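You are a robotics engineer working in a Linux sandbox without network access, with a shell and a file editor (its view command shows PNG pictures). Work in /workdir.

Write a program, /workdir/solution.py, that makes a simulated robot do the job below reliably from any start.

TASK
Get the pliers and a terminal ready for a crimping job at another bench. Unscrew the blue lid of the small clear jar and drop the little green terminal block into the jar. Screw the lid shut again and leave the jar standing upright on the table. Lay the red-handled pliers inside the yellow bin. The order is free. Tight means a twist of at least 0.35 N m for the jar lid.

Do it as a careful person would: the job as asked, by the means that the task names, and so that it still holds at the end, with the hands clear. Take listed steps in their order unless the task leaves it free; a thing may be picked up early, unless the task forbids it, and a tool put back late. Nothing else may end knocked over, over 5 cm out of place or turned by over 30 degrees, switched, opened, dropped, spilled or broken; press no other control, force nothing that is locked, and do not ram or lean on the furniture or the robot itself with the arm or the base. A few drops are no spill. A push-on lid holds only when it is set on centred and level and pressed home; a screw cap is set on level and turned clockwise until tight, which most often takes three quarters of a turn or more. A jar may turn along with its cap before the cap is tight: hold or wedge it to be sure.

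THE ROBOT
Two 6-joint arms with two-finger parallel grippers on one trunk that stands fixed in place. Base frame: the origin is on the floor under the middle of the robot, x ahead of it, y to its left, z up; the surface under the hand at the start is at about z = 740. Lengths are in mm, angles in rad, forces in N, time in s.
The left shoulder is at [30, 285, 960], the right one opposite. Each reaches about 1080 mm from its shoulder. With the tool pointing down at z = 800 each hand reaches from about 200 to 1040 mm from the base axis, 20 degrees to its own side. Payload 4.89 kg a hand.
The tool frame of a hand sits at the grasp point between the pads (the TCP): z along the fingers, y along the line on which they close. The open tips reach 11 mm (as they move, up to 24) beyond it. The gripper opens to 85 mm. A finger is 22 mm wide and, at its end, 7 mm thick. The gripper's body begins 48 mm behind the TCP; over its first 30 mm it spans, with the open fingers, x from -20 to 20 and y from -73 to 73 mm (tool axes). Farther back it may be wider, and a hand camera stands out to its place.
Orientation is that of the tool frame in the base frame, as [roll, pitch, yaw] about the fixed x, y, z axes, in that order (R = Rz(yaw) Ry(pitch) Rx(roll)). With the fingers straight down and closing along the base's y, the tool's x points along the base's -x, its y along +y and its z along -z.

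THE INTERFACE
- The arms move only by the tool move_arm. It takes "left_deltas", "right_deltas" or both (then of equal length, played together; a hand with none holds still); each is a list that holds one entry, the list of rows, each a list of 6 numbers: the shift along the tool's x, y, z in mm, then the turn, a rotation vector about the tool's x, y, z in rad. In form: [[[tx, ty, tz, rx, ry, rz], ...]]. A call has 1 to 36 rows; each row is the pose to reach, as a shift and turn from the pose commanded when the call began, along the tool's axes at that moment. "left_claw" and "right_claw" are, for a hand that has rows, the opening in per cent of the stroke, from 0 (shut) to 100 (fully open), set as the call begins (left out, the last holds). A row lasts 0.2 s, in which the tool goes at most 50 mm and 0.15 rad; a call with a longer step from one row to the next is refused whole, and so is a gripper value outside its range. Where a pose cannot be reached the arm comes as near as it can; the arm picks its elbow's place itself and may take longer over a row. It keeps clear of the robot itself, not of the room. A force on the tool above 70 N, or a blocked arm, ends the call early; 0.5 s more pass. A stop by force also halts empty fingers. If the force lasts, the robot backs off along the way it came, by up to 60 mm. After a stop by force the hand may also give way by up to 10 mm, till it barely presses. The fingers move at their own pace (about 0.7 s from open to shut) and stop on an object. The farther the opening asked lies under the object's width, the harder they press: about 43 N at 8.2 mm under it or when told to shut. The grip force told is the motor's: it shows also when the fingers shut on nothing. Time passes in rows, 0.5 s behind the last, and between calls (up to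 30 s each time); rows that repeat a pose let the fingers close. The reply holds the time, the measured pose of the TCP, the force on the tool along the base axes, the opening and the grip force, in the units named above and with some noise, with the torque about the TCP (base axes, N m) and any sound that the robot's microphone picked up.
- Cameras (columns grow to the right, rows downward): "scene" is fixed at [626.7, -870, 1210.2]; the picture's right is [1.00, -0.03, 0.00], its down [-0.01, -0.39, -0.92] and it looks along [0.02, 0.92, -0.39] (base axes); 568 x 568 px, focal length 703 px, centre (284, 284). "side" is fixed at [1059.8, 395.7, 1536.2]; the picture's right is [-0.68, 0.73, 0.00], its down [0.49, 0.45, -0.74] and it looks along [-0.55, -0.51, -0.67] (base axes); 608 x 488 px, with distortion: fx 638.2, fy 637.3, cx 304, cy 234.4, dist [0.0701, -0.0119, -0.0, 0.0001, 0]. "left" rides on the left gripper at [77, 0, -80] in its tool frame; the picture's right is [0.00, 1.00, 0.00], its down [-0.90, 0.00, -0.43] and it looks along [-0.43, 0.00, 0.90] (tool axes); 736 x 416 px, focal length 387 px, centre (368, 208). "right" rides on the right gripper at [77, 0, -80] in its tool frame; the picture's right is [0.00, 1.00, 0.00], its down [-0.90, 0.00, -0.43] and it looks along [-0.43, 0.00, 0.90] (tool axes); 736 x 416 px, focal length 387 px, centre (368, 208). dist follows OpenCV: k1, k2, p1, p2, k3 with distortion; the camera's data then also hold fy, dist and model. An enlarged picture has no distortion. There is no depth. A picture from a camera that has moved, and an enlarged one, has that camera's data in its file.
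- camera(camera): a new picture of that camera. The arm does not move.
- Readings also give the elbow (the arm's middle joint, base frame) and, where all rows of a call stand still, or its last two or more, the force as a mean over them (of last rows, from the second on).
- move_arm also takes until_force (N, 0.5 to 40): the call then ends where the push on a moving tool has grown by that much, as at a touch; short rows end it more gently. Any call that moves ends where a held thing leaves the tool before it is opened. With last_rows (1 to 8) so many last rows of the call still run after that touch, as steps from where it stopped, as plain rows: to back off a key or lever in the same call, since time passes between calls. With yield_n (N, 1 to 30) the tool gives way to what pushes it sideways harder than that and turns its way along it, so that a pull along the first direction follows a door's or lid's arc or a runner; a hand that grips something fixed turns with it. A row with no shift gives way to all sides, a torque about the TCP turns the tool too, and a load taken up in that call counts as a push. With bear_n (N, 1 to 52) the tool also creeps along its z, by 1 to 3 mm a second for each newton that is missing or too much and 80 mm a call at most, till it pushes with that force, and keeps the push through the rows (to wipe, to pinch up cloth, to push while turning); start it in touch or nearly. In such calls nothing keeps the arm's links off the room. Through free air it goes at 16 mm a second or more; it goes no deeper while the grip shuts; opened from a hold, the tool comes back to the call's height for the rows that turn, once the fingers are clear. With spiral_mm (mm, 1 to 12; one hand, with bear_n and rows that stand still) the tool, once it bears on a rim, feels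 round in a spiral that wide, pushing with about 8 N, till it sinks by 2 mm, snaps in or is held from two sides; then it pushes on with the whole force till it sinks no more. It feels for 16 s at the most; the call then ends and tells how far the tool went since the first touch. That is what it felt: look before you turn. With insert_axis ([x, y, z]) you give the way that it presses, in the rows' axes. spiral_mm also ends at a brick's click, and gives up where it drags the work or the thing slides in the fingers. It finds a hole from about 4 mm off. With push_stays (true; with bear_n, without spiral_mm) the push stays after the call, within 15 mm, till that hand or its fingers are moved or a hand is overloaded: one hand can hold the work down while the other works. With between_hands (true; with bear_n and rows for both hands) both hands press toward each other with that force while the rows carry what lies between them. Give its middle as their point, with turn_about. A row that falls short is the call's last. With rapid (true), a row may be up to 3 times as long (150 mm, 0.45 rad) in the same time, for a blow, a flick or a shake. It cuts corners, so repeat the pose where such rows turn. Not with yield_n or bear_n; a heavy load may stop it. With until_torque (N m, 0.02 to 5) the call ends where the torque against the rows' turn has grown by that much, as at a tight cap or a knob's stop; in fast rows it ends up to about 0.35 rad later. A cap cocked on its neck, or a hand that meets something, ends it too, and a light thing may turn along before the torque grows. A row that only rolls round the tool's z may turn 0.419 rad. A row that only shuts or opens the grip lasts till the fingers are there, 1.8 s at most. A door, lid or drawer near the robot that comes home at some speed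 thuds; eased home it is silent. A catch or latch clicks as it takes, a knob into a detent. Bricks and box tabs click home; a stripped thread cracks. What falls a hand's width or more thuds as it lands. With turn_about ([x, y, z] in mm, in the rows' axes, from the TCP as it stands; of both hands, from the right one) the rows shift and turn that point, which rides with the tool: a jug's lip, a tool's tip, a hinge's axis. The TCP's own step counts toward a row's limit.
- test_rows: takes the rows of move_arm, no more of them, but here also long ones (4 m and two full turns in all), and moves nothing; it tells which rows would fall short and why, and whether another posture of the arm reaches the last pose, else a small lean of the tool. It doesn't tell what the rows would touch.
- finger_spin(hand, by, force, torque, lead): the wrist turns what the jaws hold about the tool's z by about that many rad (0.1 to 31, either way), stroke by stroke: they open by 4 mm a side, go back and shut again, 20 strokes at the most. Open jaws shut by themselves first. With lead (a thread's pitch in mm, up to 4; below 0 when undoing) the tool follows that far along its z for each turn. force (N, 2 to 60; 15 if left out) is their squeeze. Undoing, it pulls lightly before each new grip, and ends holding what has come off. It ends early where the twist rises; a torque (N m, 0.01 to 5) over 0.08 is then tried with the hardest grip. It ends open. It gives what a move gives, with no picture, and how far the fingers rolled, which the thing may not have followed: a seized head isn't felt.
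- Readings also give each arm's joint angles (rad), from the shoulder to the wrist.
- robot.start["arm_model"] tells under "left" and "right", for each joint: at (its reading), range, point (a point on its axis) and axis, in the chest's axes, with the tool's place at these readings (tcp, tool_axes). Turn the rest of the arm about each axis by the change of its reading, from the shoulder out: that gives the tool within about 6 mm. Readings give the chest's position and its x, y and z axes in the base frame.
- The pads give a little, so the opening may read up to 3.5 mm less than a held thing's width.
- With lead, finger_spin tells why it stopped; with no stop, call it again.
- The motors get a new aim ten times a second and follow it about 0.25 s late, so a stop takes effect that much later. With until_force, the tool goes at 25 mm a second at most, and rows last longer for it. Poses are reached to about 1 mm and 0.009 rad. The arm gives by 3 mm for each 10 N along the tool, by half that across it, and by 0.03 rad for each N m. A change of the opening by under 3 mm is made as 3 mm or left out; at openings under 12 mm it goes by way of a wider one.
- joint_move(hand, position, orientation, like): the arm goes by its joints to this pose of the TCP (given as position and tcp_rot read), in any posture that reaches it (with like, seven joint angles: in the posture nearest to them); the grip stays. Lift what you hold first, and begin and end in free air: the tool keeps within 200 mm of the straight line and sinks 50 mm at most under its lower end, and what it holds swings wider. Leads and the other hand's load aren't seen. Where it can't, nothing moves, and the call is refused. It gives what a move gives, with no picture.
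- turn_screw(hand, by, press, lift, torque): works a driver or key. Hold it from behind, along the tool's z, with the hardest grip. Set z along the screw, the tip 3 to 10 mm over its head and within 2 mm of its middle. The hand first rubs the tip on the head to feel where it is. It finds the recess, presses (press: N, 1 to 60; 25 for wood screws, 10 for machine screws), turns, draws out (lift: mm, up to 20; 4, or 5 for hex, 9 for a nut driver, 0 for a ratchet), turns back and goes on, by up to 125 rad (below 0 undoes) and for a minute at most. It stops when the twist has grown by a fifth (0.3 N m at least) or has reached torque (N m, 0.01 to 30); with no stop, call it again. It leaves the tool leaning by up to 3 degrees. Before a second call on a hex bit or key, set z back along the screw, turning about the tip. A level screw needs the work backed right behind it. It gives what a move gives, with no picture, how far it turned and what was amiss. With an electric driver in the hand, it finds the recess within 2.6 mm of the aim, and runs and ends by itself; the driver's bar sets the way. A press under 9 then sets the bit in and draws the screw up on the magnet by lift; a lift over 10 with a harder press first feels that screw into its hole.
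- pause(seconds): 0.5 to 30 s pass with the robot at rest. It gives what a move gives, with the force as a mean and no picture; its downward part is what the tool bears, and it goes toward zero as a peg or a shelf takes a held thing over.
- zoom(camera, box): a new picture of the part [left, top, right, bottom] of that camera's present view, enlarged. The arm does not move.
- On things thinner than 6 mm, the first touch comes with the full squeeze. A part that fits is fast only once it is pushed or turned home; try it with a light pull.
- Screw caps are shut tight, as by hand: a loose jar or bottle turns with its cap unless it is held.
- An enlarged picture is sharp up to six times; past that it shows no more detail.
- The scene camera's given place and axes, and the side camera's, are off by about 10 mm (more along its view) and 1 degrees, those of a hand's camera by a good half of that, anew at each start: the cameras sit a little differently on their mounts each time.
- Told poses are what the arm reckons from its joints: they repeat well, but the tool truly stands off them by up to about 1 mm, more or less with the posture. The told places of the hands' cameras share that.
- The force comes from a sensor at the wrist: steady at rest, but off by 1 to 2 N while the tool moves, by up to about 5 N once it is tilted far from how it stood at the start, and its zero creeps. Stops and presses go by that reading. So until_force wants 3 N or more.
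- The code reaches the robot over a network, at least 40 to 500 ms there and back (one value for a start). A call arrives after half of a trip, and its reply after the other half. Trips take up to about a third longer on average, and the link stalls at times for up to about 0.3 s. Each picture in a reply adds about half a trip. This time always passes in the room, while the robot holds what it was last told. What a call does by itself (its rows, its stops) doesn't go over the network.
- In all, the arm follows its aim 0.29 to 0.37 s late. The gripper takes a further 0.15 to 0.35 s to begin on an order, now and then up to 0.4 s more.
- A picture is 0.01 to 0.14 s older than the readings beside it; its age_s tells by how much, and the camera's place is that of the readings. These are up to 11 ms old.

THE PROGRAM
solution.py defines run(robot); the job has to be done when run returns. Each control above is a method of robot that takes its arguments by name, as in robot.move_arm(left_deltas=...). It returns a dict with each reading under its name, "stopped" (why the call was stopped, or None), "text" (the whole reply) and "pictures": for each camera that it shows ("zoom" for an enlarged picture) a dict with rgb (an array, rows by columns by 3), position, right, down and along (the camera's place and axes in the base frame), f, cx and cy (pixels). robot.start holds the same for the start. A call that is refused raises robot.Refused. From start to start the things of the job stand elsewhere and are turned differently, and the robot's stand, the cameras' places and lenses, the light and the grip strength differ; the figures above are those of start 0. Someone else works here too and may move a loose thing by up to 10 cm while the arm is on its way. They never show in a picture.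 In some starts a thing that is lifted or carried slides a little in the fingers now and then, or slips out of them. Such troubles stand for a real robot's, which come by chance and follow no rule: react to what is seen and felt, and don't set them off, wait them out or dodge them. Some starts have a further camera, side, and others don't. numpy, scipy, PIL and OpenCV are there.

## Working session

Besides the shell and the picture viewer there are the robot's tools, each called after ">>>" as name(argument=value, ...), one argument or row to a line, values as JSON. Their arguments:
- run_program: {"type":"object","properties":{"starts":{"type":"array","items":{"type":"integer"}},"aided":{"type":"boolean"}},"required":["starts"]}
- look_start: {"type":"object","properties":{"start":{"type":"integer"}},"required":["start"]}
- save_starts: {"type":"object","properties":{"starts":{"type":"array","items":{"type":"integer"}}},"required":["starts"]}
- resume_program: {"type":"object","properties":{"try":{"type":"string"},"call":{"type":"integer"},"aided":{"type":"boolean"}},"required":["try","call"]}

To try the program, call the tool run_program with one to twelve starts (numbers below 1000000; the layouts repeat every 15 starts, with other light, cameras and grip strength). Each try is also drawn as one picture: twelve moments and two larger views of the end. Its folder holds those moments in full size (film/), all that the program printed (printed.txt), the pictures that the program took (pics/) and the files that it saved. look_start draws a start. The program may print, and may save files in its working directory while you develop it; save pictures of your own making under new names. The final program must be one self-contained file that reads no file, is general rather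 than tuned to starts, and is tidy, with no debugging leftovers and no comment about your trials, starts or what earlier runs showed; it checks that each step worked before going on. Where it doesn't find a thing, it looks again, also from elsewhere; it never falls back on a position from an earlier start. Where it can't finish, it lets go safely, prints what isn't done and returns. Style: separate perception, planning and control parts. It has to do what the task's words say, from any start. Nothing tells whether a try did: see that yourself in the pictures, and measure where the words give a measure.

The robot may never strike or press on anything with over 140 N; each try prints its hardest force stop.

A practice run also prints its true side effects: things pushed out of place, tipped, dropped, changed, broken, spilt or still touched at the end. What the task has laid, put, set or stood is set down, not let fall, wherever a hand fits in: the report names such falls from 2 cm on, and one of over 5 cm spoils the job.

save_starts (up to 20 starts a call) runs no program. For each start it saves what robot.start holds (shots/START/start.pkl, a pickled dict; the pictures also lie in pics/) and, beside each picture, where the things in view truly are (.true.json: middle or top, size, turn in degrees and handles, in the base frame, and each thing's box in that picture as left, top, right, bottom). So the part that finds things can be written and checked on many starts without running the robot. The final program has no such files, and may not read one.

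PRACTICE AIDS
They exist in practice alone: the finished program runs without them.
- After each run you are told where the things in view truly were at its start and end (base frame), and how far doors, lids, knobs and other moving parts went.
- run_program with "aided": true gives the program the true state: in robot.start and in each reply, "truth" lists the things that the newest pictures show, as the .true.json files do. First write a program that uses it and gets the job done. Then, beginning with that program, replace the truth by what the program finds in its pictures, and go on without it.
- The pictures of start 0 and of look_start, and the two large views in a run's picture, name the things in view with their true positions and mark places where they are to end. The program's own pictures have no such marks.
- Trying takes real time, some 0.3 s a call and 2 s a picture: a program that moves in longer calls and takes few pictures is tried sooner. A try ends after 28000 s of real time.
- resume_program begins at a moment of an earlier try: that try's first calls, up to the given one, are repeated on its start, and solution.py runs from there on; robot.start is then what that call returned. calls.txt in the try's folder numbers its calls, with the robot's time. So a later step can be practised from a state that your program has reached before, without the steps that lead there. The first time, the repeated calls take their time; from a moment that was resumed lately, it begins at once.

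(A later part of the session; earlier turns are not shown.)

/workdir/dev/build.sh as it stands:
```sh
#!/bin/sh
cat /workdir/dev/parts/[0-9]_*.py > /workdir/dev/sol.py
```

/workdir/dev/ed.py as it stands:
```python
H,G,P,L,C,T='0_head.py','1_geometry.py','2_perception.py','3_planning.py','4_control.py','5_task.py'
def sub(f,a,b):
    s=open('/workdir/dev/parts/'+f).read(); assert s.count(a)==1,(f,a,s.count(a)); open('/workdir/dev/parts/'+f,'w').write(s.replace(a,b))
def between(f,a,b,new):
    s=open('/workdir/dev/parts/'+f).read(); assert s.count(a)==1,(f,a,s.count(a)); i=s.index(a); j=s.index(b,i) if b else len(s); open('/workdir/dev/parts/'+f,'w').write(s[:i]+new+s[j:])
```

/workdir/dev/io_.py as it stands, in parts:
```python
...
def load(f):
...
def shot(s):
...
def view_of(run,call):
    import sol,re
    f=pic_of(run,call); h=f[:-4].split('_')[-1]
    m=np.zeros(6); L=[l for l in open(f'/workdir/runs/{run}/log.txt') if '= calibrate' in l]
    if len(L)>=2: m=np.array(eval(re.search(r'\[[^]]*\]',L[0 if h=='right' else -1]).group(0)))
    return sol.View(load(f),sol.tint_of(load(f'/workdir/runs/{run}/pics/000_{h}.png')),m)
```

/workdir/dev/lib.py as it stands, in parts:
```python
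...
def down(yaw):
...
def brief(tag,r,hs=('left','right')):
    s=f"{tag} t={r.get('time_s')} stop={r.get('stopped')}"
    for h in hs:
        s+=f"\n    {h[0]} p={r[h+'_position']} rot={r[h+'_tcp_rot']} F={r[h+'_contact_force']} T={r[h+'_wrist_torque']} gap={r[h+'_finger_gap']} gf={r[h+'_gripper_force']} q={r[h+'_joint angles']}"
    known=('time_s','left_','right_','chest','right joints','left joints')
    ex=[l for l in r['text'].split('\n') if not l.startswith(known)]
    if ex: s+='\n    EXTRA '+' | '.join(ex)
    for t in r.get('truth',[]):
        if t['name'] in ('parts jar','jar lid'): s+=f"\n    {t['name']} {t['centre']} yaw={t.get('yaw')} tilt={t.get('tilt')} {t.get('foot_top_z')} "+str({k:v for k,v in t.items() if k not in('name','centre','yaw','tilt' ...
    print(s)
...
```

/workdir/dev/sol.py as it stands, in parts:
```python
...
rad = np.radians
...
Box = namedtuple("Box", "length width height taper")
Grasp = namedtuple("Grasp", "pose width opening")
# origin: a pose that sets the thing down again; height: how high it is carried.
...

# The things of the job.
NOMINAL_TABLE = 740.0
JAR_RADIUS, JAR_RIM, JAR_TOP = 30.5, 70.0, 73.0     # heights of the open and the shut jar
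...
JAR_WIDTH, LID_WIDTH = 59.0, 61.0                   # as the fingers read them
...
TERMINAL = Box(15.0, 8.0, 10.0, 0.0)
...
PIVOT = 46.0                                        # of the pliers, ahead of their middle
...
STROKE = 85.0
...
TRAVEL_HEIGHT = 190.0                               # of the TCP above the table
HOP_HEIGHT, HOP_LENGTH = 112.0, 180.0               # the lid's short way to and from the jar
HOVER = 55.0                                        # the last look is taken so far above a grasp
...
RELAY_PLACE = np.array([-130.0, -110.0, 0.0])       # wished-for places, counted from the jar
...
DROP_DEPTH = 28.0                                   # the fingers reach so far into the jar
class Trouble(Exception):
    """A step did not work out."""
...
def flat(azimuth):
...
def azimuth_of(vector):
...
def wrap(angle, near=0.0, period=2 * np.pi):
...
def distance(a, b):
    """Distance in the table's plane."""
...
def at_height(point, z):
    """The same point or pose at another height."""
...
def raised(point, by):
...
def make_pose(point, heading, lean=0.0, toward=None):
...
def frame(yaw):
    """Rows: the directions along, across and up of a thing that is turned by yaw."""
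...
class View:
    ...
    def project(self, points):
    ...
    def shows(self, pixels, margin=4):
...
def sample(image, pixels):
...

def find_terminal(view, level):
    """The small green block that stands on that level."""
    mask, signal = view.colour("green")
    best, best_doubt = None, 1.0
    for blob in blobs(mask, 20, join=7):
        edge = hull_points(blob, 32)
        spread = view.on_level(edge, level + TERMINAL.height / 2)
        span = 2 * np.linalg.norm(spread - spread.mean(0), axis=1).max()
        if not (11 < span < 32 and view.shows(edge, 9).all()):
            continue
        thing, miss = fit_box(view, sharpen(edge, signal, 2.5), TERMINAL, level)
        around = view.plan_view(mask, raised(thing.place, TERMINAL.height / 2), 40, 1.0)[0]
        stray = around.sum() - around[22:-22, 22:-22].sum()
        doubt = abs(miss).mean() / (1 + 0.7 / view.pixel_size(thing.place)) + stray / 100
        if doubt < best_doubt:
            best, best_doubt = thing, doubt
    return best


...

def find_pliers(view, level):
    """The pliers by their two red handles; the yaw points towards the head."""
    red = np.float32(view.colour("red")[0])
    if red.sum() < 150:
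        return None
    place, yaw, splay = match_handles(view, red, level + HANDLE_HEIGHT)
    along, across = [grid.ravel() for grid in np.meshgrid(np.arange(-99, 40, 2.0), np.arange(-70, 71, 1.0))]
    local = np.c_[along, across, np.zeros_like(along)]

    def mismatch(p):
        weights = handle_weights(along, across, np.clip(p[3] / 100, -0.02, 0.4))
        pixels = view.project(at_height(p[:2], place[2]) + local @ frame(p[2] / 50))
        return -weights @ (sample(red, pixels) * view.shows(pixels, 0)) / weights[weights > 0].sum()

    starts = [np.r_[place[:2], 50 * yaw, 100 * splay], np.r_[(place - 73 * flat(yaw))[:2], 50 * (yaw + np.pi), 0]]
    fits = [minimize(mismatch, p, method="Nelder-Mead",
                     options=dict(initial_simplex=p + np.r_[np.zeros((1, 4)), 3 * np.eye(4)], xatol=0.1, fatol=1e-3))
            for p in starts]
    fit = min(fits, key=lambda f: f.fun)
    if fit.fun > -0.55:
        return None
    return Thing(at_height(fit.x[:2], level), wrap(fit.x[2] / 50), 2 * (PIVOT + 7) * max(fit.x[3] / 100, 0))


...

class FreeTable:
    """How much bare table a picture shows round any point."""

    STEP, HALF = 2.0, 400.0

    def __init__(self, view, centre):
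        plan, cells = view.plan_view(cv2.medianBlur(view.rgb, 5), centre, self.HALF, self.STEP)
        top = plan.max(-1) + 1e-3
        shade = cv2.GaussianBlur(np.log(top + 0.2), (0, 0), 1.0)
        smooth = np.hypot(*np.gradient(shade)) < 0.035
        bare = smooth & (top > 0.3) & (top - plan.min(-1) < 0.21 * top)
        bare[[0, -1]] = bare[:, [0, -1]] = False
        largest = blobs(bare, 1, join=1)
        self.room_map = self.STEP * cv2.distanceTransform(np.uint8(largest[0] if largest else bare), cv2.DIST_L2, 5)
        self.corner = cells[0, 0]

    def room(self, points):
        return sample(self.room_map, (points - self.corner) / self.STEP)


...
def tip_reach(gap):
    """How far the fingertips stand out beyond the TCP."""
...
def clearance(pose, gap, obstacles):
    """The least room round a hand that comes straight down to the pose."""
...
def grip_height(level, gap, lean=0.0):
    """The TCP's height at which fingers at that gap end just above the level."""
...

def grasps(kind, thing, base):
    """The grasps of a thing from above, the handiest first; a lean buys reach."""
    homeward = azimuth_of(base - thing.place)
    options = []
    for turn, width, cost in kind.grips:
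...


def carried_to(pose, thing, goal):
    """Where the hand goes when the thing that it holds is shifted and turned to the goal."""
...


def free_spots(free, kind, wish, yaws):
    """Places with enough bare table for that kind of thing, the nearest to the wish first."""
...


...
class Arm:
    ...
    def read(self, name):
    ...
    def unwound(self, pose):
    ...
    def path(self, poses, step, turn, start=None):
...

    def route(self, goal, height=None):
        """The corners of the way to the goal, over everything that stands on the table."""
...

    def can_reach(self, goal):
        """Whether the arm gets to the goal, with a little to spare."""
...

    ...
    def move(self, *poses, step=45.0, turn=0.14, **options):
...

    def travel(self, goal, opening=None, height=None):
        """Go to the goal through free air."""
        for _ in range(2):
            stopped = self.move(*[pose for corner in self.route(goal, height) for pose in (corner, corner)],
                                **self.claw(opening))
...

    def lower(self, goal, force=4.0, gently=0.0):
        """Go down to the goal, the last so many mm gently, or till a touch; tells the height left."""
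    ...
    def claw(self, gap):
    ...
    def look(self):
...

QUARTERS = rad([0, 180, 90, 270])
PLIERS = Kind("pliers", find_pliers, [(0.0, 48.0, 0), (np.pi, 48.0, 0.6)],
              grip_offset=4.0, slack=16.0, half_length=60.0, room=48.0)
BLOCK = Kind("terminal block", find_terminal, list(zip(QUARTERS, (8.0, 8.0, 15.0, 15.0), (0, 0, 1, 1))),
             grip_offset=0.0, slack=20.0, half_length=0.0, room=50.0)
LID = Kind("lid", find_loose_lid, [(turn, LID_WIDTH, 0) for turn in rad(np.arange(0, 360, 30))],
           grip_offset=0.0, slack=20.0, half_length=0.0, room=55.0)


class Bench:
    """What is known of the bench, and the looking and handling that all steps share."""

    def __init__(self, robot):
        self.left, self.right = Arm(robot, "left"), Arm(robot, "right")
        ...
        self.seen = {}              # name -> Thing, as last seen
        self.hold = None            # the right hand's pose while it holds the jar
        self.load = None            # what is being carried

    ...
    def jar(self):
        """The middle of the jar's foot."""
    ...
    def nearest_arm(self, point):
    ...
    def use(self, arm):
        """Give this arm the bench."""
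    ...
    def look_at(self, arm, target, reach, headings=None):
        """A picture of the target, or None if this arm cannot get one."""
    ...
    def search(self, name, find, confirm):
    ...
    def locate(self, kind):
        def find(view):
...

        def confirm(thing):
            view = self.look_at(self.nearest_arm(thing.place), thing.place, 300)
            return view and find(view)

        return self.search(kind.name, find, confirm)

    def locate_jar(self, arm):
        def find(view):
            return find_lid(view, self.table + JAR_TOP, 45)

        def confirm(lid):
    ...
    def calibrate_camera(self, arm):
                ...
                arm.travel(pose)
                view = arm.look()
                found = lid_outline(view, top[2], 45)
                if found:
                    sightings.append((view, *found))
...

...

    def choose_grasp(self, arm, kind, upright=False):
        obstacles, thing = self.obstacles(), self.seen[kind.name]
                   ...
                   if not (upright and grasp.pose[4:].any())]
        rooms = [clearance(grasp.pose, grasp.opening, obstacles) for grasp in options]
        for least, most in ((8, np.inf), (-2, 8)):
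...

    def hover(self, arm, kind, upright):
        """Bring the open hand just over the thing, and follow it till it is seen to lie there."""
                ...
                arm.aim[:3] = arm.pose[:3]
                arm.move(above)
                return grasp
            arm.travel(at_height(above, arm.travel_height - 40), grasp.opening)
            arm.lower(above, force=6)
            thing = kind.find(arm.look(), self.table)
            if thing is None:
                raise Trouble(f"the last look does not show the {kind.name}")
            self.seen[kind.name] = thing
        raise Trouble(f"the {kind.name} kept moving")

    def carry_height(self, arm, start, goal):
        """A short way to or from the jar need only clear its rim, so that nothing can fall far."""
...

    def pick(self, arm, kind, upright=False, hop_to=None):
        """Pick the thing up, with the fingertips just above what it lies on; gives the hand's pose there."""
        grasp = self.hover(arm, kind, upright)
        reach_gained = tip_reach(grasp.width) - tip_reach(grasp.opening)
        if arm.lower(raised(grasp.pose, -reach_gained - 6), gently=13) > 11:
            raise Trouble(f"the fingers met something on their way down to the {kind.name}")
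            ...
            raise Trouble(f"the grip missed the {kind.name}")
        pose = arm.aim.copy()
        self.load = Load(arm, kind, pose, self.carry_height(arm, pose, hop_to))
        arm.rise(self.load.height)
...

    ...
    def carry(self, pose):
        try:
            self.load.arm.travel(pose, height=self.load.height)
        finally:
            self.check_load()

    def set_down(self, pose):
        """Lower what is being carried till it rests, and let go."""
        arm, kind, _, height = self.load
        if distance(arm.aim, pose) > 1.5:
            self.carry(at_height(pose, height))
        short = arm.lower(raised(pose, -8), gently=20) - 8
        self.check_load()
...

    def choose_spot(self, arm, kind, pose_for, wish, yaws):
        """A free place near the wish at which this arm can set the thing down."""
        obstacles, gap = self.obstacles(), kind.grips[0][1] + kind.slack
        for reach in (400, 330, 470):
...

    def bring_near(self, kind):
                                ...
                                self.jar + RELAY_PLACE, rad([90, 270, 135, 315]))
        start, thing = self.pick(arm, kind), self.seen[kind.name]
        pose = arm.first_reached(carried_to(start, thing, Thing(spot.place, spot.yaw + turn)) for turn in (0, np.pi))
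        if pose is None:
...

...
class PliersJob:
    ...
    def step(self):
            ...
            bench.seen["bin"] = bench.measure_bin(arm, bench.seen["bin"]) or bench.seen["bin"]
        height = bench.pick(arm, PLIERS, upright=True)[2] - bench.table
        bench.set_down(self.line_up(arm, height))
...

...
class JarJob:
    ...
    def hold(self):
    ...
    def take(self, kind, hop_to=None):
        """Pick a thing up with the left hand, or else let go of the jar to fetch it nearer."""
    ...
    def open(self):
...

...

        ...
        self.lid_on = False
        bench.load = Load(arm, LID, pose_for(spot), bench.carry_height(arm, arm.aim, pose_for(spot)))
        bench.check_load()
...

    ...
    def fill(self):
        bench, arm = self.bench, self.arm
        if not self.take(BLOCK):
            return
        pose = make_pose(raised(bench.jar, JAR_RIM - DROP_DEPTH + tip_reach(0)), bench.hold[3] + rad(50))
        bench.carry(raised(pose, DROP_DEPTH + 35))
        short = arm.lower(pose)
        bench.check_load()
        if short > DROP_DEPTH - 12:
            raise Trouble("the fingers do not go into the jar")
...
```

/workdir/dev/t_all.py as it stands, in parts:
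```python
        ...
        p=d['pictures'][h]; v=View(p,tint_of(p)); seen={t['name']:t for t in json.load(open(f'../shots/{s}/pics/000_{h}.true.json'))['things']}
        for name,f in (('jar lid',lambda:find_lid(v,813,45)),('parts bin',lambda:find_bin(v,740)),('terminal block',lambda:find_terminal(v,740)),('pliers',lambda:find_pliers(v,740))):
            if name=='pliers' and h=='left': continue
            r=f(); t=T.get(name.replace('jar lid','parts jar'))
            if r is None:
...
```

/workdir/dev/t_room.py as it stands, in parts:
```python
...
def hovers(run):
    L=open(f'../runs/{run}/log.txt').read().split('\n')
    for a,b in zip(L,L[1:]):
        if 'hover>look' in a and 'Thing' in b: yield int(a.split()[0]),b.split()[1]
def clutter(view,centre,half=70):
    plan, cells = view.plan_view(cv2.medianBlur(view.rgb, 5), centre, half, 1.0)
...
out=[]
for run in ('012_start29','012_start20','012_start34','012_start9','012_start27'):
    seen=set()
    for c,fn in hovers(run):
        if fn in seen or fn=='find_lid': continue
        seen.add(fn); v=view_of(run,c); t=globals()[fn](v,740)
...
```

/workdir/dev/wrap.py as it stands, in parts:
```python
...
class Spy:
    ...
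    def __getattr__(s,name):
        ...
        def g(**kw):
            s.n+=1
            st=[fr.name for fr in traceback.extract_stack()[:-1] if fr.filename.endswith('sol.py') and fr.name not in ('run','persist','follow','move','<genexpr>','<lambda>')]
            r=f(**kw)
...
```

View /workdir/dev/a.png

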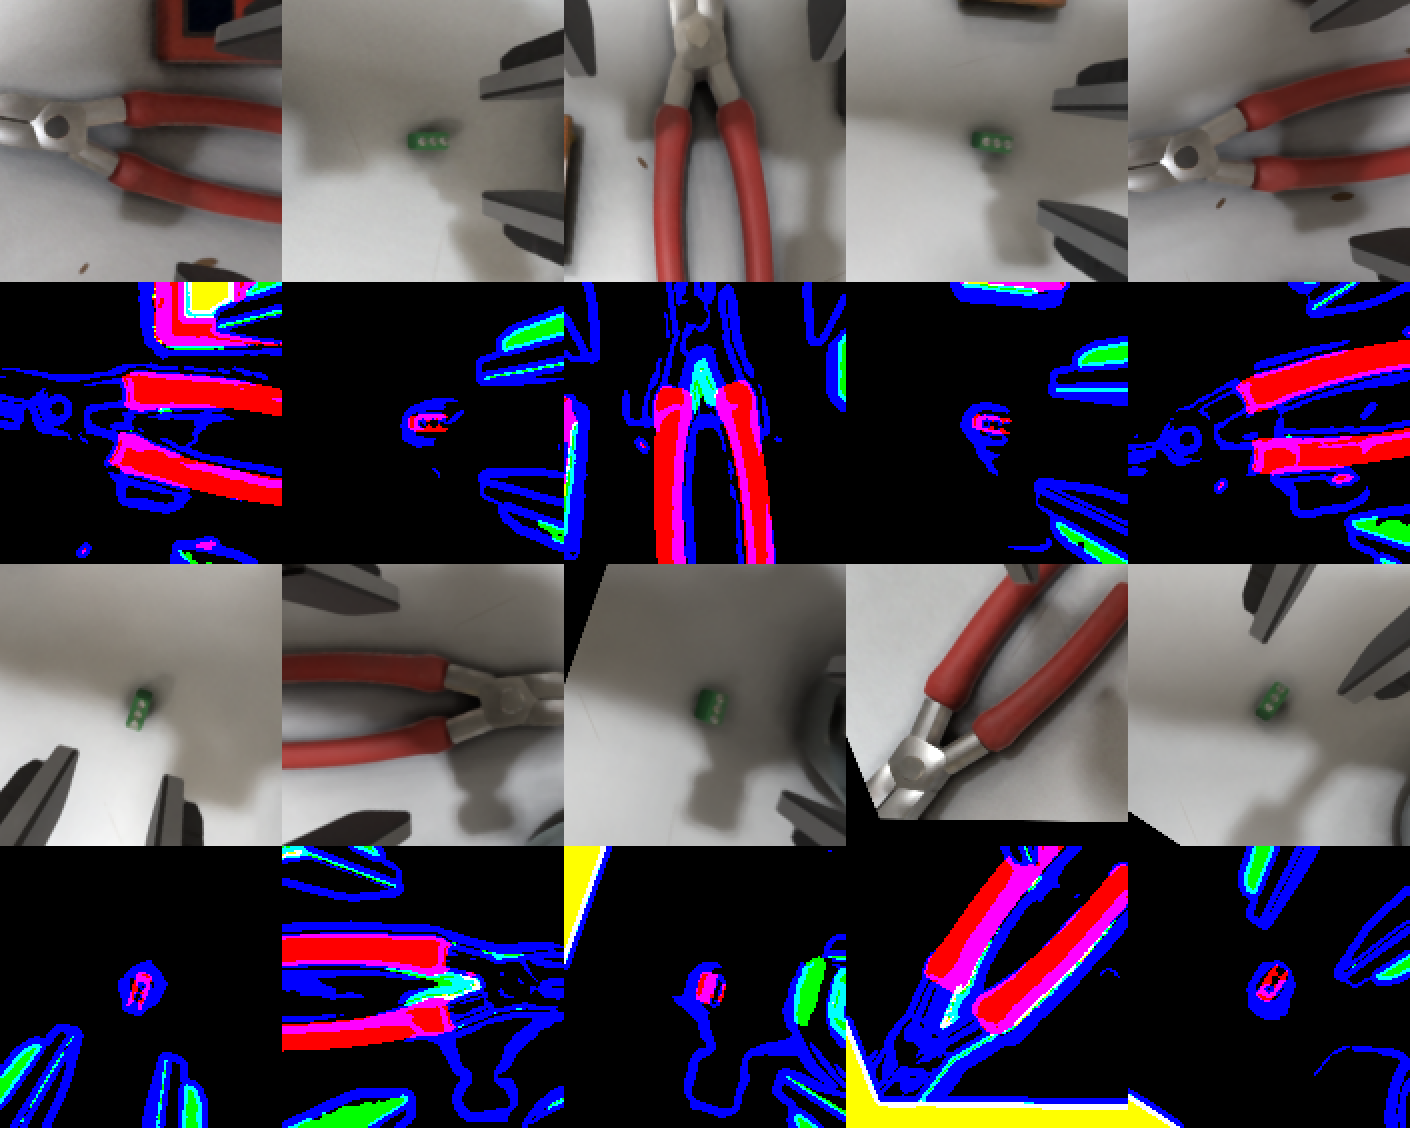

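```bash
cd /workdir/dev; python3 - <<'E'
from ed import *
between(H,'Grasp = namedtuple("Grasp"','\n# The things of the job','''# A way to take a thing: the hand's turn from the thing's yaw, and the place along its length.
Grip = namedtuple("Grip", "turn width offset cost")
# style: tells where the fingers come down; plain: upright and at the thing's usual place.
Grasp = namedtuple("Grasp", "pose width opening style plain")
# slacks: how much wider than the thing the fingers open, with room and without;
# half_length and room: the line round which it needs so much bare table to be set down.
Kind = namedtuple("Kind", "name find grips slacks half_length room")
# origin: a pose that sets the thing down again; height: how high it is carried.
Load = namedtuple("Load", "arm kind origin height")
''')
sub(P,"class FreeTable:",'''def clutter(view, points):
    """The share of the points that show something coloured or dark instead of table."""
    pixels = view.project(points)
    colours = np.array([sample(view.rgb[..., i], pixels) for i in range(3)])
    top = colours.max(0)
    return (((colours.min(0) < 0.68 * top) | (top < 0.2)) & view.shows(pixels)).mean()


class FreeTable:''')
between(L,"def grasps(kind, thing, base):","def carried_to",'''def style_of(grip, slack):
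    return round(np.degrees(grip.turn)) % 180, grip.offset, slack


def finger_prints(thing, grip, slack):
    """Points all over the two patches where the open fingers come down."""
    half = min(grip.width + thing.spread + slack, STROKE) / 2
    points = [[x, side * (half + y), 8] for x in range(-12, 13, 2) for y in range(1, 11) for side in (-1, 1)]
    return thing.place + grip.offset * flat(thing.yaw) + np.array(points) @ frame(thing.yaw + grip.turn)


def grasps(kind, thing, base, doubt):
    """The grasps of a thing from above, the handiest and least doubtful first; a lean buys reach."""
    homeward = azimuth_of(base - thing.place)
    options = []
    for grip, lean in product(kind.grips, rad([0, 12, 24, 36])):
        slack = min(kind.slacks, key=lambda slack: doubt(style_of(grip, slack)))
        heading, style = thing.yaw + grip.turn, style_of(grip, slack)
        twist = abs(wrap(heading - homeward))
        outward = heading if twist > np.pi / 2 else heading + np.pi
        point = thing.place + grip.offset * flat(thing.yaw) - 15 * np.sin(lean) * flat(outward)
        pose = make_pose(at_height(point, grip_height(thing.place[2], grip.width, lean)), heading, lean, outward)
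        grasp = Grasp(pose, grip.width, min(grip.width + thing.spread + slack, STROKE), style,
                      plain=lean == 0 and grip.offset == kind.grips[0].offset and doubt(style) < 1)
        options.append((grip.cost + 0.2 * twist + 15 * lean + 8 * doubt(style), grasp))
    return [grasp for _, grasp in sorted(options, key=lambda option: option[0])]


''')
between(T,"QUARTERS = rad","class Bench",'''PLIERS = Kind("pliers", find_pliers,
              [Grip(0.0, 48.0, 4.0, 0), Grip(np.pi, 48.0, 4.0, 0.6), Grip(0.0, 24.0, PIVOT, 7), Grip(np.pi, 24.0, PIVOT, 7)],
              slacks=(15.0, 8.0), half_length=60.0, room=48.0)
BLOCK = Kind("terminal block", find_terminal,
             [Grip(turn, TERMINAL.width, 0.0, 0) for turn in rad([0, 180])]
             + [Grip(turn, TERMINAL.length, 0.0, 1) for turn in rad([90, 270])],
             slacks=(20.0, 9.0), half_length=0.0, room=50.0)
LID = Kind("lid", find_loose_lid, [Grip(turn, LID_WIDTH, 0.0, 0) for turn in rad(np.arange(0, 360, 30))],
           slacks=(20.0, 9.0), half_length=0.0, room=55.0)


''')
sub(T,"        self.hold = None            # the right","        self.doubts = []            # (place, style, weight): against grasps of things that lie there\n        self.hold = None            # the right")
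between(T,'''        def confirm(thing):
            view = self.look_at(self.nearest_arm(thing.place), thing.place, 300)''',"        return self.search(kind.name",'''        def confirm(thing):
            for _ in range(3):
                view = self.look_at(self.nearest_arm(thing.place), thing.place, 300)
                aimed_at, thing = thing.place, view and find(view)
                if not thing or distance(thing.place, aimed_at) < 70:
                    break
            return thing

''')
between(T,"    def choose_grasp(self","        rooms = [clearance",'''    def doubt(self, kind, style):
        """What speaks against that grasp: up to 1 for what is seen, 1 more for each failure."""
        place = self.seen[kind.name].place
        return max([weight for at, which, weight in self.doubts if which == style and distance(at, place) < 10] + [0])

    def note_clutter(self, kind, view):
        thing = self.seen[kind.name]
        for grip, slack in product(kind.grips, kind.slacks):
            share = clutter(view, finger_prints(thing, grip, slack))
            if share > 0.04:
                self.doubts.append((thing.place, style_of(grip, slack), min(2 * share, 0.95)))

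    def choose_grasp(self, arm, kind, plain=False):
        obstacles = self.obstacles()
        options = grasps(kind, self.seen[kind.name], self.use(arm).base, lambda style: self.doubt(kind, style))
        options = [grasp for grasp in options if grasp.plain or not plain]
''')
s=open('parts/'+T).read().replace('upright=True','plain=True').replace('upright=False','plain=False').replace('kind, upright)','kind, plain)'); open('parts/'+T,'w').write(s)
sub(T,"                arm.move(above)\n","                arm.move(above, **arm.claw(grasp.opening))\n")
sub(T,'''            thing = kind.find(arm.look(), self.table)
''','''            view = arm.look()
            thing = kind.find(view, self.table)
''')
sub(T,'''            self.seen[kind.name] = thing
        raise Trouble(f"the {kind.name} kept''','''            self.seen[kind.name] = thing
            self.note_clutter(kind, view)
        raise Trouble(f"the {kind.name} kept''')
sub(T,'''        reach_gained = tip_reach(grasp.width) - tip_reach(grasp.opening)
''','''        self.doubts.append((self.seen[kind.name].place, grasp.style, self.doubt(kind, grasp.style) + 1))
        reach_gained = tip_reach(grasp.width) - tip_reach(grasp.opening)
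''')
sub(T,'''        pose = arm.aim.copy()
        self.load = Load''','''        self.doubts.pop()
        pose = arm.aim.copy()
        self.load = Load''')
sub(T,"kind.grips[0][1] + kind.slack","kind.grips[0].width + kind.slacks[0]")
E
./build.sh; grep -n "upright\|\.slack\b\|grip_offset" sol.py; sed -i "s/'run','persist','follow','move',/'run','persist','follow','move','command',/" wrap.py
cat > t_cl.py <<'E'
from io_ import *; from sol import *
from t_room import hovers
for run in ('012_start29','012_start20','012_start34','012_start9','012_start27'):
    seen=set()
    for c,fn in hovers(run):
        if fn in seen: continue
        seen.add(fn); v=view_of(run,c); K={'find_pliers':PLIERS,'find_terminal':BLOCK,'find_lid':LID}[fn]; t=K.find(v,740)
        print(run,c,fn,{style_of(g,s):round(float(clutter(v,finger_prints(t,g,s))),2) for g in K.grips for s in K.slacks})
E
sed -i 's/^out=\[\]/if __name__!="__main__": RUNS=()\nout=[]/' t_room.py; python3 - <<'E'
s=open('/workdir/dev/t_room.py').read(); s=s[:s.index('def clutter')]; open('/workdir/dev/t_room.py','w').write(s)
E
python3 t_cl.py
```

```text
24:# style: tells where the fingers come down; plain: upright and at the thing's usual place.
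1156:        """Let go of the shut jar, and see that it stands upright by itself."""
1371:               "the lid is screwed tight": jar.tight, "the jar stands upright": jar.standing}
012_start29 78 find_pliers {(0, 4.0, 15.0): 0.11, (0, 4.0, 8.0): 0.02, (0, 46.0, 15.0): 0.0, (0, 46.0, 8.0): 0.0}
012_start29 211 find_terminal {(0, 0.0, 20.0): 0.0, (0, 0.0, 9.0): 0.0, (90, 0.0, 20.0): 0.0, (90, 0.0, 9.0): 0.0}
012_start29 332 find_lid {(0, 0.0, 20.0): 0.0, (0, 0.0, 9.0): 0.0, (30, 0.0, 20.0): 0.0, (30, 0.0, 9.0): 0.0, (60, 0.0, 20.0): 0.0, (60, 0.0, 9.0): 0.0, (90, 0.0, 20.0): 0.0, (90, 0.0, 9.0): 0.0, (120, 0.0, 20.0): 0.0, (120, 0.0, 9.0): 0.0, (150, 0.0, 20.0): 0.0, (150, 0.0, 9.0): 0.0}
012_start20 79 find_pliers {(0, 4.0, 15.0): 0.0, (0, 4.0, 8.0): 0.0, (0, 46.0, 15.0): 0.0, (0, 46.0, 8.0): 0.0}
012_start20 156 find_terminal {(0, 0.0, 20.0): 0.0, (0, 0.0, 9.0): 0.0, (90, 0.0, 20.0): 0.0, (90, 0.0, 9.0): 0.0}
012_start20 282 find_lid {(0, 0.0, 20.0): 0.0, (0, 0.0, 9.0): 0.0, (30, 0.0, 20.0): 0.0, (30, 0.0, 9.0): 0.0, (60, 0.0, 20.0): 0.0, (60, 0.0, 9.0): 0.0, (90, 0.0, 20.0): 0.0, (90, 0.0, 9.0): 0.0, (120, 0.0, 20.0): 0.0, (120, 0.0, 9.0): 0.0, (150, 0.0, 20.0): 0.0, (150, 0.0, 9.0): 0.0}
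012_start34 74 find_pliers {(0, 4.0, 15.0): 0.0, (0, 4.0, 8.0): 0.0, (0, 46.0, 15.0): 0.0, (0, 46.0, 8.0): 0.01}
012_start34 132 find_terminal {(0, 0.0, 20.0): 0.0, (0, 0.0, 9.0): 0.0, (90, 0.0, 20.0): 0.0, (90, 0.0, 9.0): 0.0}
012_start34 217 find_lid {(0, 0.0, 20.0): 0.0, (0, 0.0, 9.0): 0.0, (30, 0.0, 20.0): 0.0, (30, 0.0, 9.0): 0.0, (60, 0.0, 20.0): 0.0, (60, 0.0, 9.0): 0.0, (90, 0.0, 20.0): 0.0, (90, 0.0, 9.0): 0.0, (120, 0.0, 20.0): 0.0, (120, 0.0, 9.0): 0.0, (150, 0.0, 20.0): 0.0, (150, 0.0, 9.0): 0.0}
012_start9 81 find_pliers {(0, 4.0, 15.0): 0.0, (0, 4.0, 8.0): 0.0, (0, 46.0, 15.0): 0.0, (0, 46.0, 8.0): 0.0}
012_start9 152 find_terminal {(0, 0.0, 20.0): 0.0, (0, 0.0, 9.0): 0.0, (90, 0.0, 20.0): 0.0, (90, 0.0, 9.0): 0.0}
012_start9 243 find_lid {(0, 0.0, 20.0): 0.0, (0, 0.0, 9.0): 0.0, (30, 0.0, 20.0): 0.0, (30, 0.0, 9.0): 0.0, (60, 0.0, 20.0): 0.0, (60, 0.0, 9.0): 0.0, (90, 0.0, 20.0): 0.0, (90, 0.0, 9.0): 0.0, (120, 0.0, 20.0): 0.0, (120, 0.0, 9.0): 0.0, (150, 0.0, 20.0): 0.0, (150, 0.0, 9.0): 0.0}
012_start27 73 find_pliers {(0, 4.0, 15.0): 0.0, (0, 4.0, 8.0): 0.0, (0, 46.0, 15.0): 0.0, (0, 46.0, 8.0): 0.05}
012_start27 109 find_terminal {(0, 0.0, 20.0): 0.0, (0, 0.0, 9.0): 0.0, (90, 0.0, 20.0): 0.0, (90, 0.0, 9.0): 0.0}
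012_start27 193 find_lid {(0, 0.0, 20.0): 0.0, (0, 0.0, 9.0): 0.0, (30, 0.0, 20.0): 0.0, (30, 0.0, 9.0): 0.0, (60, 0.0, 20.0): 0.0, (60, 0.0, 9.0): 0.0, (90, 0.0, 20.0): 0.0, (90, 0.0, 9.0): 0.0, (120, 0.0, 20.0): 0.0, (120, 0.0, 9.0): 0.0, (150, 0.0, 20.0): 0.0, (150, 0.0, 9.0): 0.0}
```

```bash
cd /workdir; for s in 20 27 29 34 9; do echo == $s; grep -h "left the tool\|build_twist\|screw_down.*torque on\|screw_down.*stopped" runs/012_start$s/log.txt | sed -E "s/\{[^}]*\}//; s/stopped in row [0-9]+ \((left|right) hand\)://; s/; the commanded.*//" | cut -c1-190; done
```

```text
== 20
95 carry>travel>command  right  t=143.4 [733.2, -70.2, 930.7] h=-73.7 l=0.1 F=[0.0, 0.5, 0.3] T=[-0.06, 0.01, -0.02] gap=0.0 heard: thud  the held thing left the tool
164 carry>travel>command  right  t=271.8 [526.0, -61.1, 930.7] h=93.5 l=0.4 F=[0.0, 0.2, 0.6] T=[-0.02, -0.02, 0.01] gap=0.0 heard: thud  the held thing left the tool
183 pick>rise>command  right  t=299.7 [554.1, -66.5, 908.6] h=-72.0 l=0.4 F=[0.1, -0.1, 0.4] T=[0.01, 0.02, -0.02] gap=0.0  the held thing left the tool
308 close>screw_down>command  left  t=543.5 [648.5, 50.8, 822.7] h=95.4 l=0.4 F=[-0.6, 0.2, 1.5] T=[-0.04, -0.05, -0.09] gap=61.2  the torque grew by the amount asked
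309 screw_down>build_twist>command  left  t=545.1 [648.4, 50.7, 822.8] h=94.9 l=0.4 F=[-0.1, 0.2, 0.6] T=[-0.11, -0.05, 0.05] gap=61.2 
310 screw_down>build_twist>command  left  t=546.6 [648.5, 50.6, 822.8] h=94.6 l=0.4 F=[0.4, -0.5, 0.7] T=[-0.07, 0.0, 0.11] gap=61.2 
311 screw_down>build_twist>command  left  t=548.2 [648.6, 50.4, 822.8] h=94.2 l=0.4 F=[0.4, -1.2, 0.8] T=[-0.03, -0.06, 0.41] gap=61.2 
312 screw_down>build_twist>command  left  t=549.7 [648.7, 50.2, 822.9] h=94.0 l=0.4 F=[0.4, -1.3, 0.7] T=[-0.01, -0.05, 0.48] gap=61.2 
== 27
219 close>screw_down>command  left  t=404.3 [648.0, -49.4, 822.1] h=90.1 l=0.3 F=[1.6, 0.8, -0.3] T=[-0.07, 0.02, -0.02] gap=61.2  the torque grew by the amount asked
220 screw_down>build_twist>command  left  t=405.9 [648.1, -49.2, 822.1] h=89.7 l=0.3 F=[1.1, 0.3, 0.3] T=[-0.11, 0.08, 0.07] gap=61.2 
221 screw_down>build_twist>command  left  t=407.5 [648.2, -49.4, 822.1] h=89.4 l=0.4 F=[0.9, -0.4, 0.0] T=[-0.06, 0.05, 0.33] gap=61.2 
222 screw_down>build_twist>command  left  t=409.1 [648.3, -49.6, 822.2] h=89.0 l=0.4 F=[0.8, -1.0, 0.0] T=[-0.05, 0.08, 0.47] gap=61.2 
== 29
280 carry>travel>command  left  t=489.5 [517.5, -18.1, 929.7] h=113.1 l=0.1 F=[0.4, -0.3, 0.2] T=[0.05, 0.06, 0.01] gap=0.0 heard: thud  the held thing left the tool
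298 pick>rise>command  left  t=516.2 [491.0, -43.4, 878.7] h=-171.2 l=0.1 F=[0.9, -0.2, -0.4] T=[0.01, 0.14, 0.0] gap=0.0  the held thing left the tool
358 close>screw_down>command  left  t=641.4 [598.2, 50.0, 823.6] h=98.6 l=0.3 F=[1.0, -0.3, 0.0] T=[0.03, 0.05, -0.06] gap=61.2  the torque grew by the amount asked
359 screw_down>build_twist>command  left  t=643.1 [598.1, 49.9, 823.6] h=98.2 l=0.3 F=[0.8, -0.8, -0.1] T=[0.05, 0.09, 0.07] gap=61.2 
360 screw_down>build_twist>command  left  t=644.7 [598.2, 49.8, 823.6] h=97.9 l=0.3 F=[0.8, -1.2, -0.2] T=[0.05, 0.07, 0.35] gap=61.2 
361 screw_down>build_twist>command  left  t=646.3 [598.3, 49.6, 823.7] h=97.6 l=0.4 F=[1.1, -1.5, 0.0] T=[0.02, 0.11, 0.38] gap=61.2 
362 screw_down>build_twist>command  left  t=647.9 [598.4, 49.4, 823.8] h=97.1 l=0.4 F=[0.7, -1.6, 0.3] T=[0.0, 0.04, 0.57] gap=61.2 
== 34
80 pick>rise>command  right  t=118.8 [696.9, -303.1, 895.6] h=169.1 l=0.2 F=[0.2, -0.3, -0.2] T=[0.05, 0.03, -0.02] gap=19.9  the held thing left the tool
243 close>screw_down>command  left  t=442.4 [650.2, 51.2, 823.1] h=96.3 l=0.5 F=[-0.7, 0.5, 0.5] T=[-0.02, -0.14, -0.11] gap=61.2  the torque grew by the amount asked
244 screw_down>build_twist>command  left  t=444.0 [650.2, 51.1, 823.1] h=95.9 l=0.5 F=[-0.3, 0.0, -1.1] T=[-0.05, -0.11, 0.05] gap=61.2 
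245 screw_down>build_twist>command  left  t=445.6 [650.4, 50.9, 823.1] h=95.5 l=0.5 F=[-0.1, 0.2, -0.7] T=[-0.1, -0.1, 0.33] gap=61.2 
246 screw_down>build_twist>command  left  t=447.2 [650.5, 50.7, 823.1] h=95.2 l=0.5 F=[0.1, -1.2, -0.8] T=[0.0, -0.07, 0.4] gap=61.2 
247 screw_down>build_twist>command  left  t=448.8 [650.7, 50.4, 823.1] h=94.7 l=0.5 F=[-0.3, -1.1, -1.0] T=[-0.09, -0.12, 0.59] gap=61.2 
== 9
91 set_down>lower>command  right  t=151.3 [570.4, -64.6, 884.1] h=-90.1 l=0.2 F=[-0.1, -0.2, 0.8] T=[0.03, -0.03, 0.02] gap=0.4 heard: thud  the held thing left the tool
269 close>screw_down>command  left  t=519.6 [700.9, 49.3, 822.6] h=94.4 l=0.1 F=[0.9, 0.8, -1.5] T=[-0.05, 0.04, -0.03] gap=61.2  the torque grew by the amount asked
270 screw_down>build_twist>command  left  t=521.4 [700.9, 49.2, 822.6] h=94.0 l=0.2 F=[0.9, 0.4, -1.2] T=[-0.1, 0.08, 0.09] gap=61.2 
271 screw_down>build_twist>command  left  t=523.2 [701.1, 49.0, 822.6] h=93.7 l=0.2 F=[0.9, -0.2, -0.5] T=[-0.07, 0.1, 0.11] gap=61.2 
272 screw_down>build_twist>command  left  t=525.0 [701.1, 48.9, 822.6] h=93.4 l=0.2 F=[0.7, -0.2, -1.2] T=[-0.13, 0.01, 0.41] gap=61.2 
273 screw_down>build_twist>command  left  t=526.9 [701.2, 48.8, 822.6] h=92.8 l=0.3 F=[0.6, -1.2, -1.3] T=[-0.03, 0.03, 0.57] gap=61.2 
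```

```bash
cd /workdir/dev; python3 - <<'E'
from io_ import *
import re,os
for run in sorted(os.listdir('../runs')):
    if run[:3] not in('011','012'): continue
    L=open(f'../runs/{run}/log.txt').read().split('\n')
    for i,l in enumerate(L):
        if 'left the tool' in l and l[0].isdigit():
            p=np.array(eval(re.search(r'\[[^]]*\]',l[l.index(' t='):]).group(0)))
            for m in L[i+1:]:
                if ('find_pliers Thing' in m or 'find_terminal Thing' in m):
                    q=np.array(eval(re.search(r'\[[^]]*\]',m).group(0))); print(run,m.split()[1],p,(q-p)[:2].round(),m[m.index('spread'):][:24]); break
A={}
for s in list(range(15))+list(range(1000,1015)):
    d,T=shot(s); j=np.array(T['parts jar']['centre'])
    for n,t in T.items(): A.setdefault(n,[]).append((*(np.array(t['centre'])-j)[:2],t['foot_top_z'][1]-740,*t['size']) if 'foot_top_z' in t else (0,0,0,0,0,0))
for n,v in A.items(): v=np.array(v); print(n,v.min(0)[:2],v.max(0)[:3],v[0,3:])
for s in range(15):
    d,T=shot(s); j=np.array(T['parts jar']['centre']); print(s,j[:2],*[((np.array(T[n]['centre'])-j)[:2],T[n]['yaw']) for n in('terminal block','pliers','parts bin')])
E
```

```text
Traceback (most recent call last):
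  File "<stdin>", line 11, in <module>
ValueError: substring not found
```

View /workdir/shots/1003/pics/000_side.png

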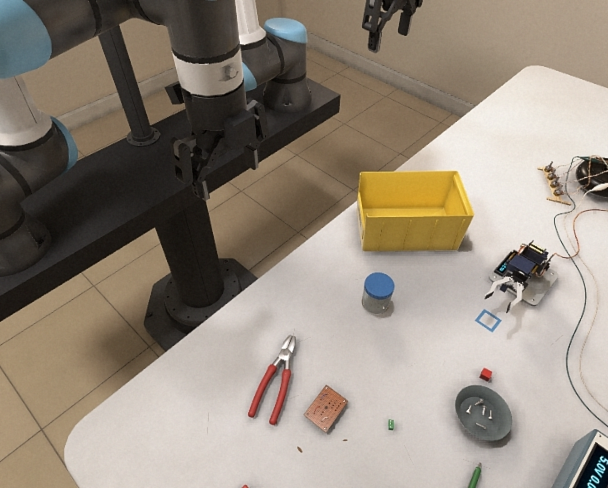

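```bash
cd /workdir/dev; cat > t_bounce.py <<'E'
from io_ import *
import re,os,sys
for run in sorted(os.listdir('../runs')):
    if run[:3] not in sys.argv[1:]: continue
    L=open(f'../runs/{run}/log.txt').read().split('\n')
    for i,l in enumerate(L):
        if 'left the tool' in l and l[0].isdigit():
            p=np.array(eval(re.search(r'\[[^]]*\]',l[l.index(' t='):]).group(0)))
            what=next(m for m in L[i:] if '>>>' in m); fn='find_pliers' if 'pliers' in what else 'find_terminal' if 'terminal' in what else 'find_lid'
            for m in L[i+1:]:
                if fn+' Thing' in m:
                    q=np.array(eval(re.search(r'\[[^]]*\]',m).group(0))); print(run,l.split()[:2],fn,p,(q-p)[:2].round(),m[m.find('spread'):][:24]); break
E
python3 t_bounce.py 011 012; python3 - <<'E'
from io_ import *
A={}
for s in list(range(15))+list(range(1000,1015)):
    d,T=shot(s); j=np.array(T['parts jar']['centre'])
    for n,t in T.items(): A.setdefault(n,[]).append((*(np.array(t['centre'])-j)[:2],t['foot_top_z'][1]-740,*t['size']) if 'foot_top_z' in t else (0,0,0,0,0,0))
for n,v in A.items(): v=np.array(v); print(n,v.min(0)[:2],v.max(0)[:3],v[0,3:])
for s in range(15):
    d,T=shot(s); j=np.array(T['parts jar']['centre']); print(s,j[:2],*[f"{(np.array(T[n]['centre'])-j)[:2]} {T[n]['yaw']}" for n in('terminal block','pliers','parts bin')])
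E
```

```text
011_start2 ['159', 'set_down>carry>travel'] find_lid [510.   -4.9 930.5] [ 2. 11.] )
011_start2 ['179', 'take>pick>rise'] find_terminal [ 519.3 -110.   930.2] [0. 0.] )
011_start9 ['87', 'bring_near>pick>rise'] find_pliers [ 900.5 -105.6  866.4] [6. 4.] )
011_start9 ['252', 'bring_near>set_down>lower'] find_terminal [567.6 -60.6 828.1] [-63.   1.] )
011_start9 ['337', 'take>pick>rise'] find_terminal [570.2 -59.9 838.7] [-1. -1.] )
012_start20 ['95', 'carry>travel>command'] find_pliers [733.2 -70.2 930.7] [ 90. -58.] spread=np.float64(0.1313
012_start20 ['164', 'carry>travel>command'] find_terminal [526.  -61.1 930.7] [29. -6.] spread=0.0)
012_start20 ['183', 'pick>rise>command'] find_terminal [554.1 -66.5 908.6] [ 0. -1.] spread=0.0)
012_start29 ['280', 'carry>travel>command'] find_terminal [517.5 -18.1 929.7] [-27. -25.] spread=0.0)
012_start29 ['298', 'pick>rise>command'] find_terminal [491.  -43.4 878.7] [ 0. -0.] spread=0.0)
012_start34 ['80', 'pick>rise>command'] find_pliers [ 696.9 -303.1  895.6] [-7. -3.] spread=np.float64(0.0452
012_start9 ['91', 'set_down>lower>command'] find_pliers [570.4 -64.6 884.1] [69. 10.] spread=np.float64(0.6641
parts jar [0. 0.] [ 0.  0. 70.] [60. 60. 70.]
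terminal block [  51. -185.] [196. -20.  10.] [15.  8. 10.]
pliers [ -70. -379.] [ 194. -163.   17.] [173.  40.  16.]
parts bin [-135.  185.] [-16. 466. 125.] [150. 235. 125.]
jar lid [0. 0.] [ 0.  0. 73.] [61. 60. 12.]
claw finger [0 0] [0 0 0] [0 0 0]
stripboard [  75. -245.] [  75. -245.   15.] [70. 50. 15.]
claw boom [0 0] [0 0 0] [0 0 0]
claw wrist [0 0] [0 0 0] [0 0 0]
claw thumb [0 0] [0 0 0] [0 0 0]
claw turntable [0 0] [0 0 0] [0 0 0]
servo claw rig [195. 285.] [195. 285.  49.] [120. 110.  49.]
servo lead rig plug [216. 337.] [216. 337.  28.] [ 3. 12. 12.]
cell tester [  95. -475.] [  95. -475.   30.] [100.  70.  30.]
tester slider [0 0] [0 0 0] [0 0 0]
flux pen [ 185. -456.] [ 185. -456.   12.] [132.  14.  12.]
claw knob [0 0] [0 0 0] [0 0 0]
tilt knob [0 0] [0 0 0] [0 0 0]
roll knob [0 0] [0 0 0] [0 0 0]
pan knob [0 0] [0 0 0] [0 0 0]
knob board [122. 637.] [122. 637.  41.] [147.  91.  41.]
soldering iron [ 260. -395.] [ 260. -395.   41.] [183.  22.  22.]
iron rest [ 260. -379.] [ 260. -379.   45.] [193.  60.  46.]
0 [650.   0.] [ 105. -163.] 156.0 [ 157. -266.] -94.0 [-43. 185.] 95.0
1 [650.   0.] [ 67. -20.] 108.0 [ 153. -170.] -88.0 [-16. 219.] 22.0
2 [650.   0.] [ 126. -152.] -15.0 [ 113. -333.] 172.0 [-70. 191.] -174.0
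3 [600.  50.] [ 95. -47.] 52.0 [ 175. -247.] -89.0 [-95. 214.] -58.0
4 [650.  50.] [ 152. -124.] -71.0 [  52. -346.] 169.0 [-33. 221.] -59.0
5 [650.  50.] [  65. -145.] -172.0 [ 157. -265.] -94.0 [-135.  289.] -108.0
6 [700.   0.] [156. -88.] -62.0 [ 165. -168.] -176.0 [-33. 190.] -74.0
7 [600. -50.] [  88. -153.] 149.0 [ -70. -244.] 138.0 [-80. 332.] -80.0
8 [650.   0.] [  98. -169.] 108.0 [  89. -346.] -174.0 [-73. 226.] 136.0
9 [700.  50.] [196. -70.] 106.0 [ 194. -163.] -3.0 [-50. 224.] 68.0
10 [650.  50.] [176. -70.] 0.0 [ 170. -222.] -77.0 [-114.  320.] -170.0
11 [650. -50.] [ 51. -98.] -87.0 [ 157. -265.] -94.0 [-81. 350.] -134.0
12 [650. -50.] [ 178. -122.] 123.0 [  -8. -172.] 91.0 [-78. 372.] 55.0
13 [700.  50.] [ 176. -185.] -54.0 [ -26. -260.] 116.0 [-81. 225.] -45.0
14 [600.  50.] [171. -65.] 179.0 [  53. -379.] -170.0 [-129.  466.] 122.0
```

```bash
cd /workdir/dev; python3 - <<'E'
from ed import *
sub(H,"HOP_HEIGHT, HOP_LENGTH = 112.0, 180.0               # the lid's short way to and from the jar","LOW_CARRY = 112.0                                   # enough to pass over the jar, but not the bin")
sub(L,"def free_spots(",'''def detour(start, goal, jar, berth):
    """The corner, if one is needed, that takes a way round the jar on the bench's bare side."""
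    way = goal - start
    share = (jar - start[:3])[:2] @ way[:2] / (way[:2] @ way[:2] + 1e-9)
    if not 0.1 < share < 0.9 or distance(start + share * way, jar) > berth:
        return []
    aside = flat(azimuth_of(way) + np.pi / 2)
    return [np.r_[jar + berth * np.sign(aside @ RELAY_PLACE) * aside, (start + share * way)[3:]]]


def free_spots(''')
between(C,"    def route(self, goal, height=None):","    def can_reach",'''    def route(self, goal, height=None, via=()):
        """The corners of the way to the goal, over everything that stands on the table."""
        goal, height = self.unwound(goal), height or self.travel_height
        if distance(self.aim, goal) < 15 and abs(goal - self.aim)[3:].max() < 0.25:
            return [goal]
        up, down = [[at_height(pose, height)] * (pose[2] < height - 3) for pose in (self.aim, goal)]
        return up + [at_height(pose, height) for pose in via] + down + [goal]

''')
sub(C,"[[at_height(pose, height)] * (pose[2] < height - 3) for pose in (self.aim, goal)]","[[at_height(end, height)] if end[2] < height - 3 else [] for end in (self.aim, goal)]")
sub(C,"def travel(self, goal, opening=None, height=None):","def travel(self, goal, opening=None, height=None, via=()):")
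sub(C,"self.route(goal, height) for","self.route(goal, height, via) for")
between(T,"    def carry_height(self","    def pick(",'''    def corners(self, arm, kind, start, goal):
        """Nothing is carried over the jar."""
        return detour(arm.unwound(start), arm.unwound(goal), self.jar, 80 + 1.2 * kind.half_length)

    def carry_height(self, arm, kind, start, goal):
        """Low where the way is clear, so that nothing can fall far."""
        if goal is not None:
            way = [at_height(pose, self.table + LOW_CARRY) for pose in (start, *self.corners(arm, kind, start, goal), goal)]
            obstacles, needed = self.obstacles(jar=False), 5 + 1.4 * kind.half_length
            if all(clearance(pose, arm.gap, obstacles) > needed for pose in arm.path(way, 30, 0.3, arm.unwound(way[0]))):
                return self.table + LOW_CARRY
        return arm.travel_height

''')
s=open('parts/'+T).read().replace('hop_to','bound_for').replace("self.carry_height(arm, pose, bound_for)","self.carry_height(arm, kind, pose, bound_for)").replace("bench.carry_height(arm, arm.aim,","bench.carry_height(arm, LID, arm.aim,"); open('parts/'+T,'w').write(s)
sub(T,'''        try:
            self.load.arm.travel(pose, height=self.load.height)
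''','''        arm, kind, _, height = self.load
        try:
            arm.travel(pose, height=height, via=self.corners(arm, kind, arm.aim, pose))
''')
sub(T,"        start, thing = self.pick(arm, kind), self.seen[kind.name]\n","        start = self.pick(arm, kind, bound_for=carried_to(grasp.pose, thing, spot))\n        thing = self.seen[kind.name]\n")
between(T,"        if not self.take(BLOCK):","        short = arm.lower(pose)",'''        pose = make_pose(raised(bench.jar, JAR_RIM - DROP_DEPTH + tip_reach(0)), bench.hold[3] + rad(50))
        if not self.take(BLOCK, bound_for=pose):
            return
        bench.carry(at_height(pose, bench.table + LOW_CARRY))
''')
E
./build.sh; python3 -c "import sol"; awk 'length>120' sol.py
```

```text
              [Grip(0.0, 48.0, 4.0, 0), Grip(np.pi, 48.0, 4.0, 0.6), Grip(0.0, 24.0, PIVOT, 7), Grip(np.pi, 24.0, PIVOT, 7)],
            way = [at_height(pose, self.table + LOW_CARRY) for pose in (start, *self.corners(arm, kind, start, goal), goal)]
            if all(clearance(pose, arm.gap, obstacles) > needed for pose in arm.path(way, 30, 0.3, arm.unwound(way[0]))):
        if arm.move(seat + np.r_[10 * flat(bench.hold[3] + np.pi / 2), 0, 0, 0], step=2.5, until_force=6) and arm.loaded:
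```

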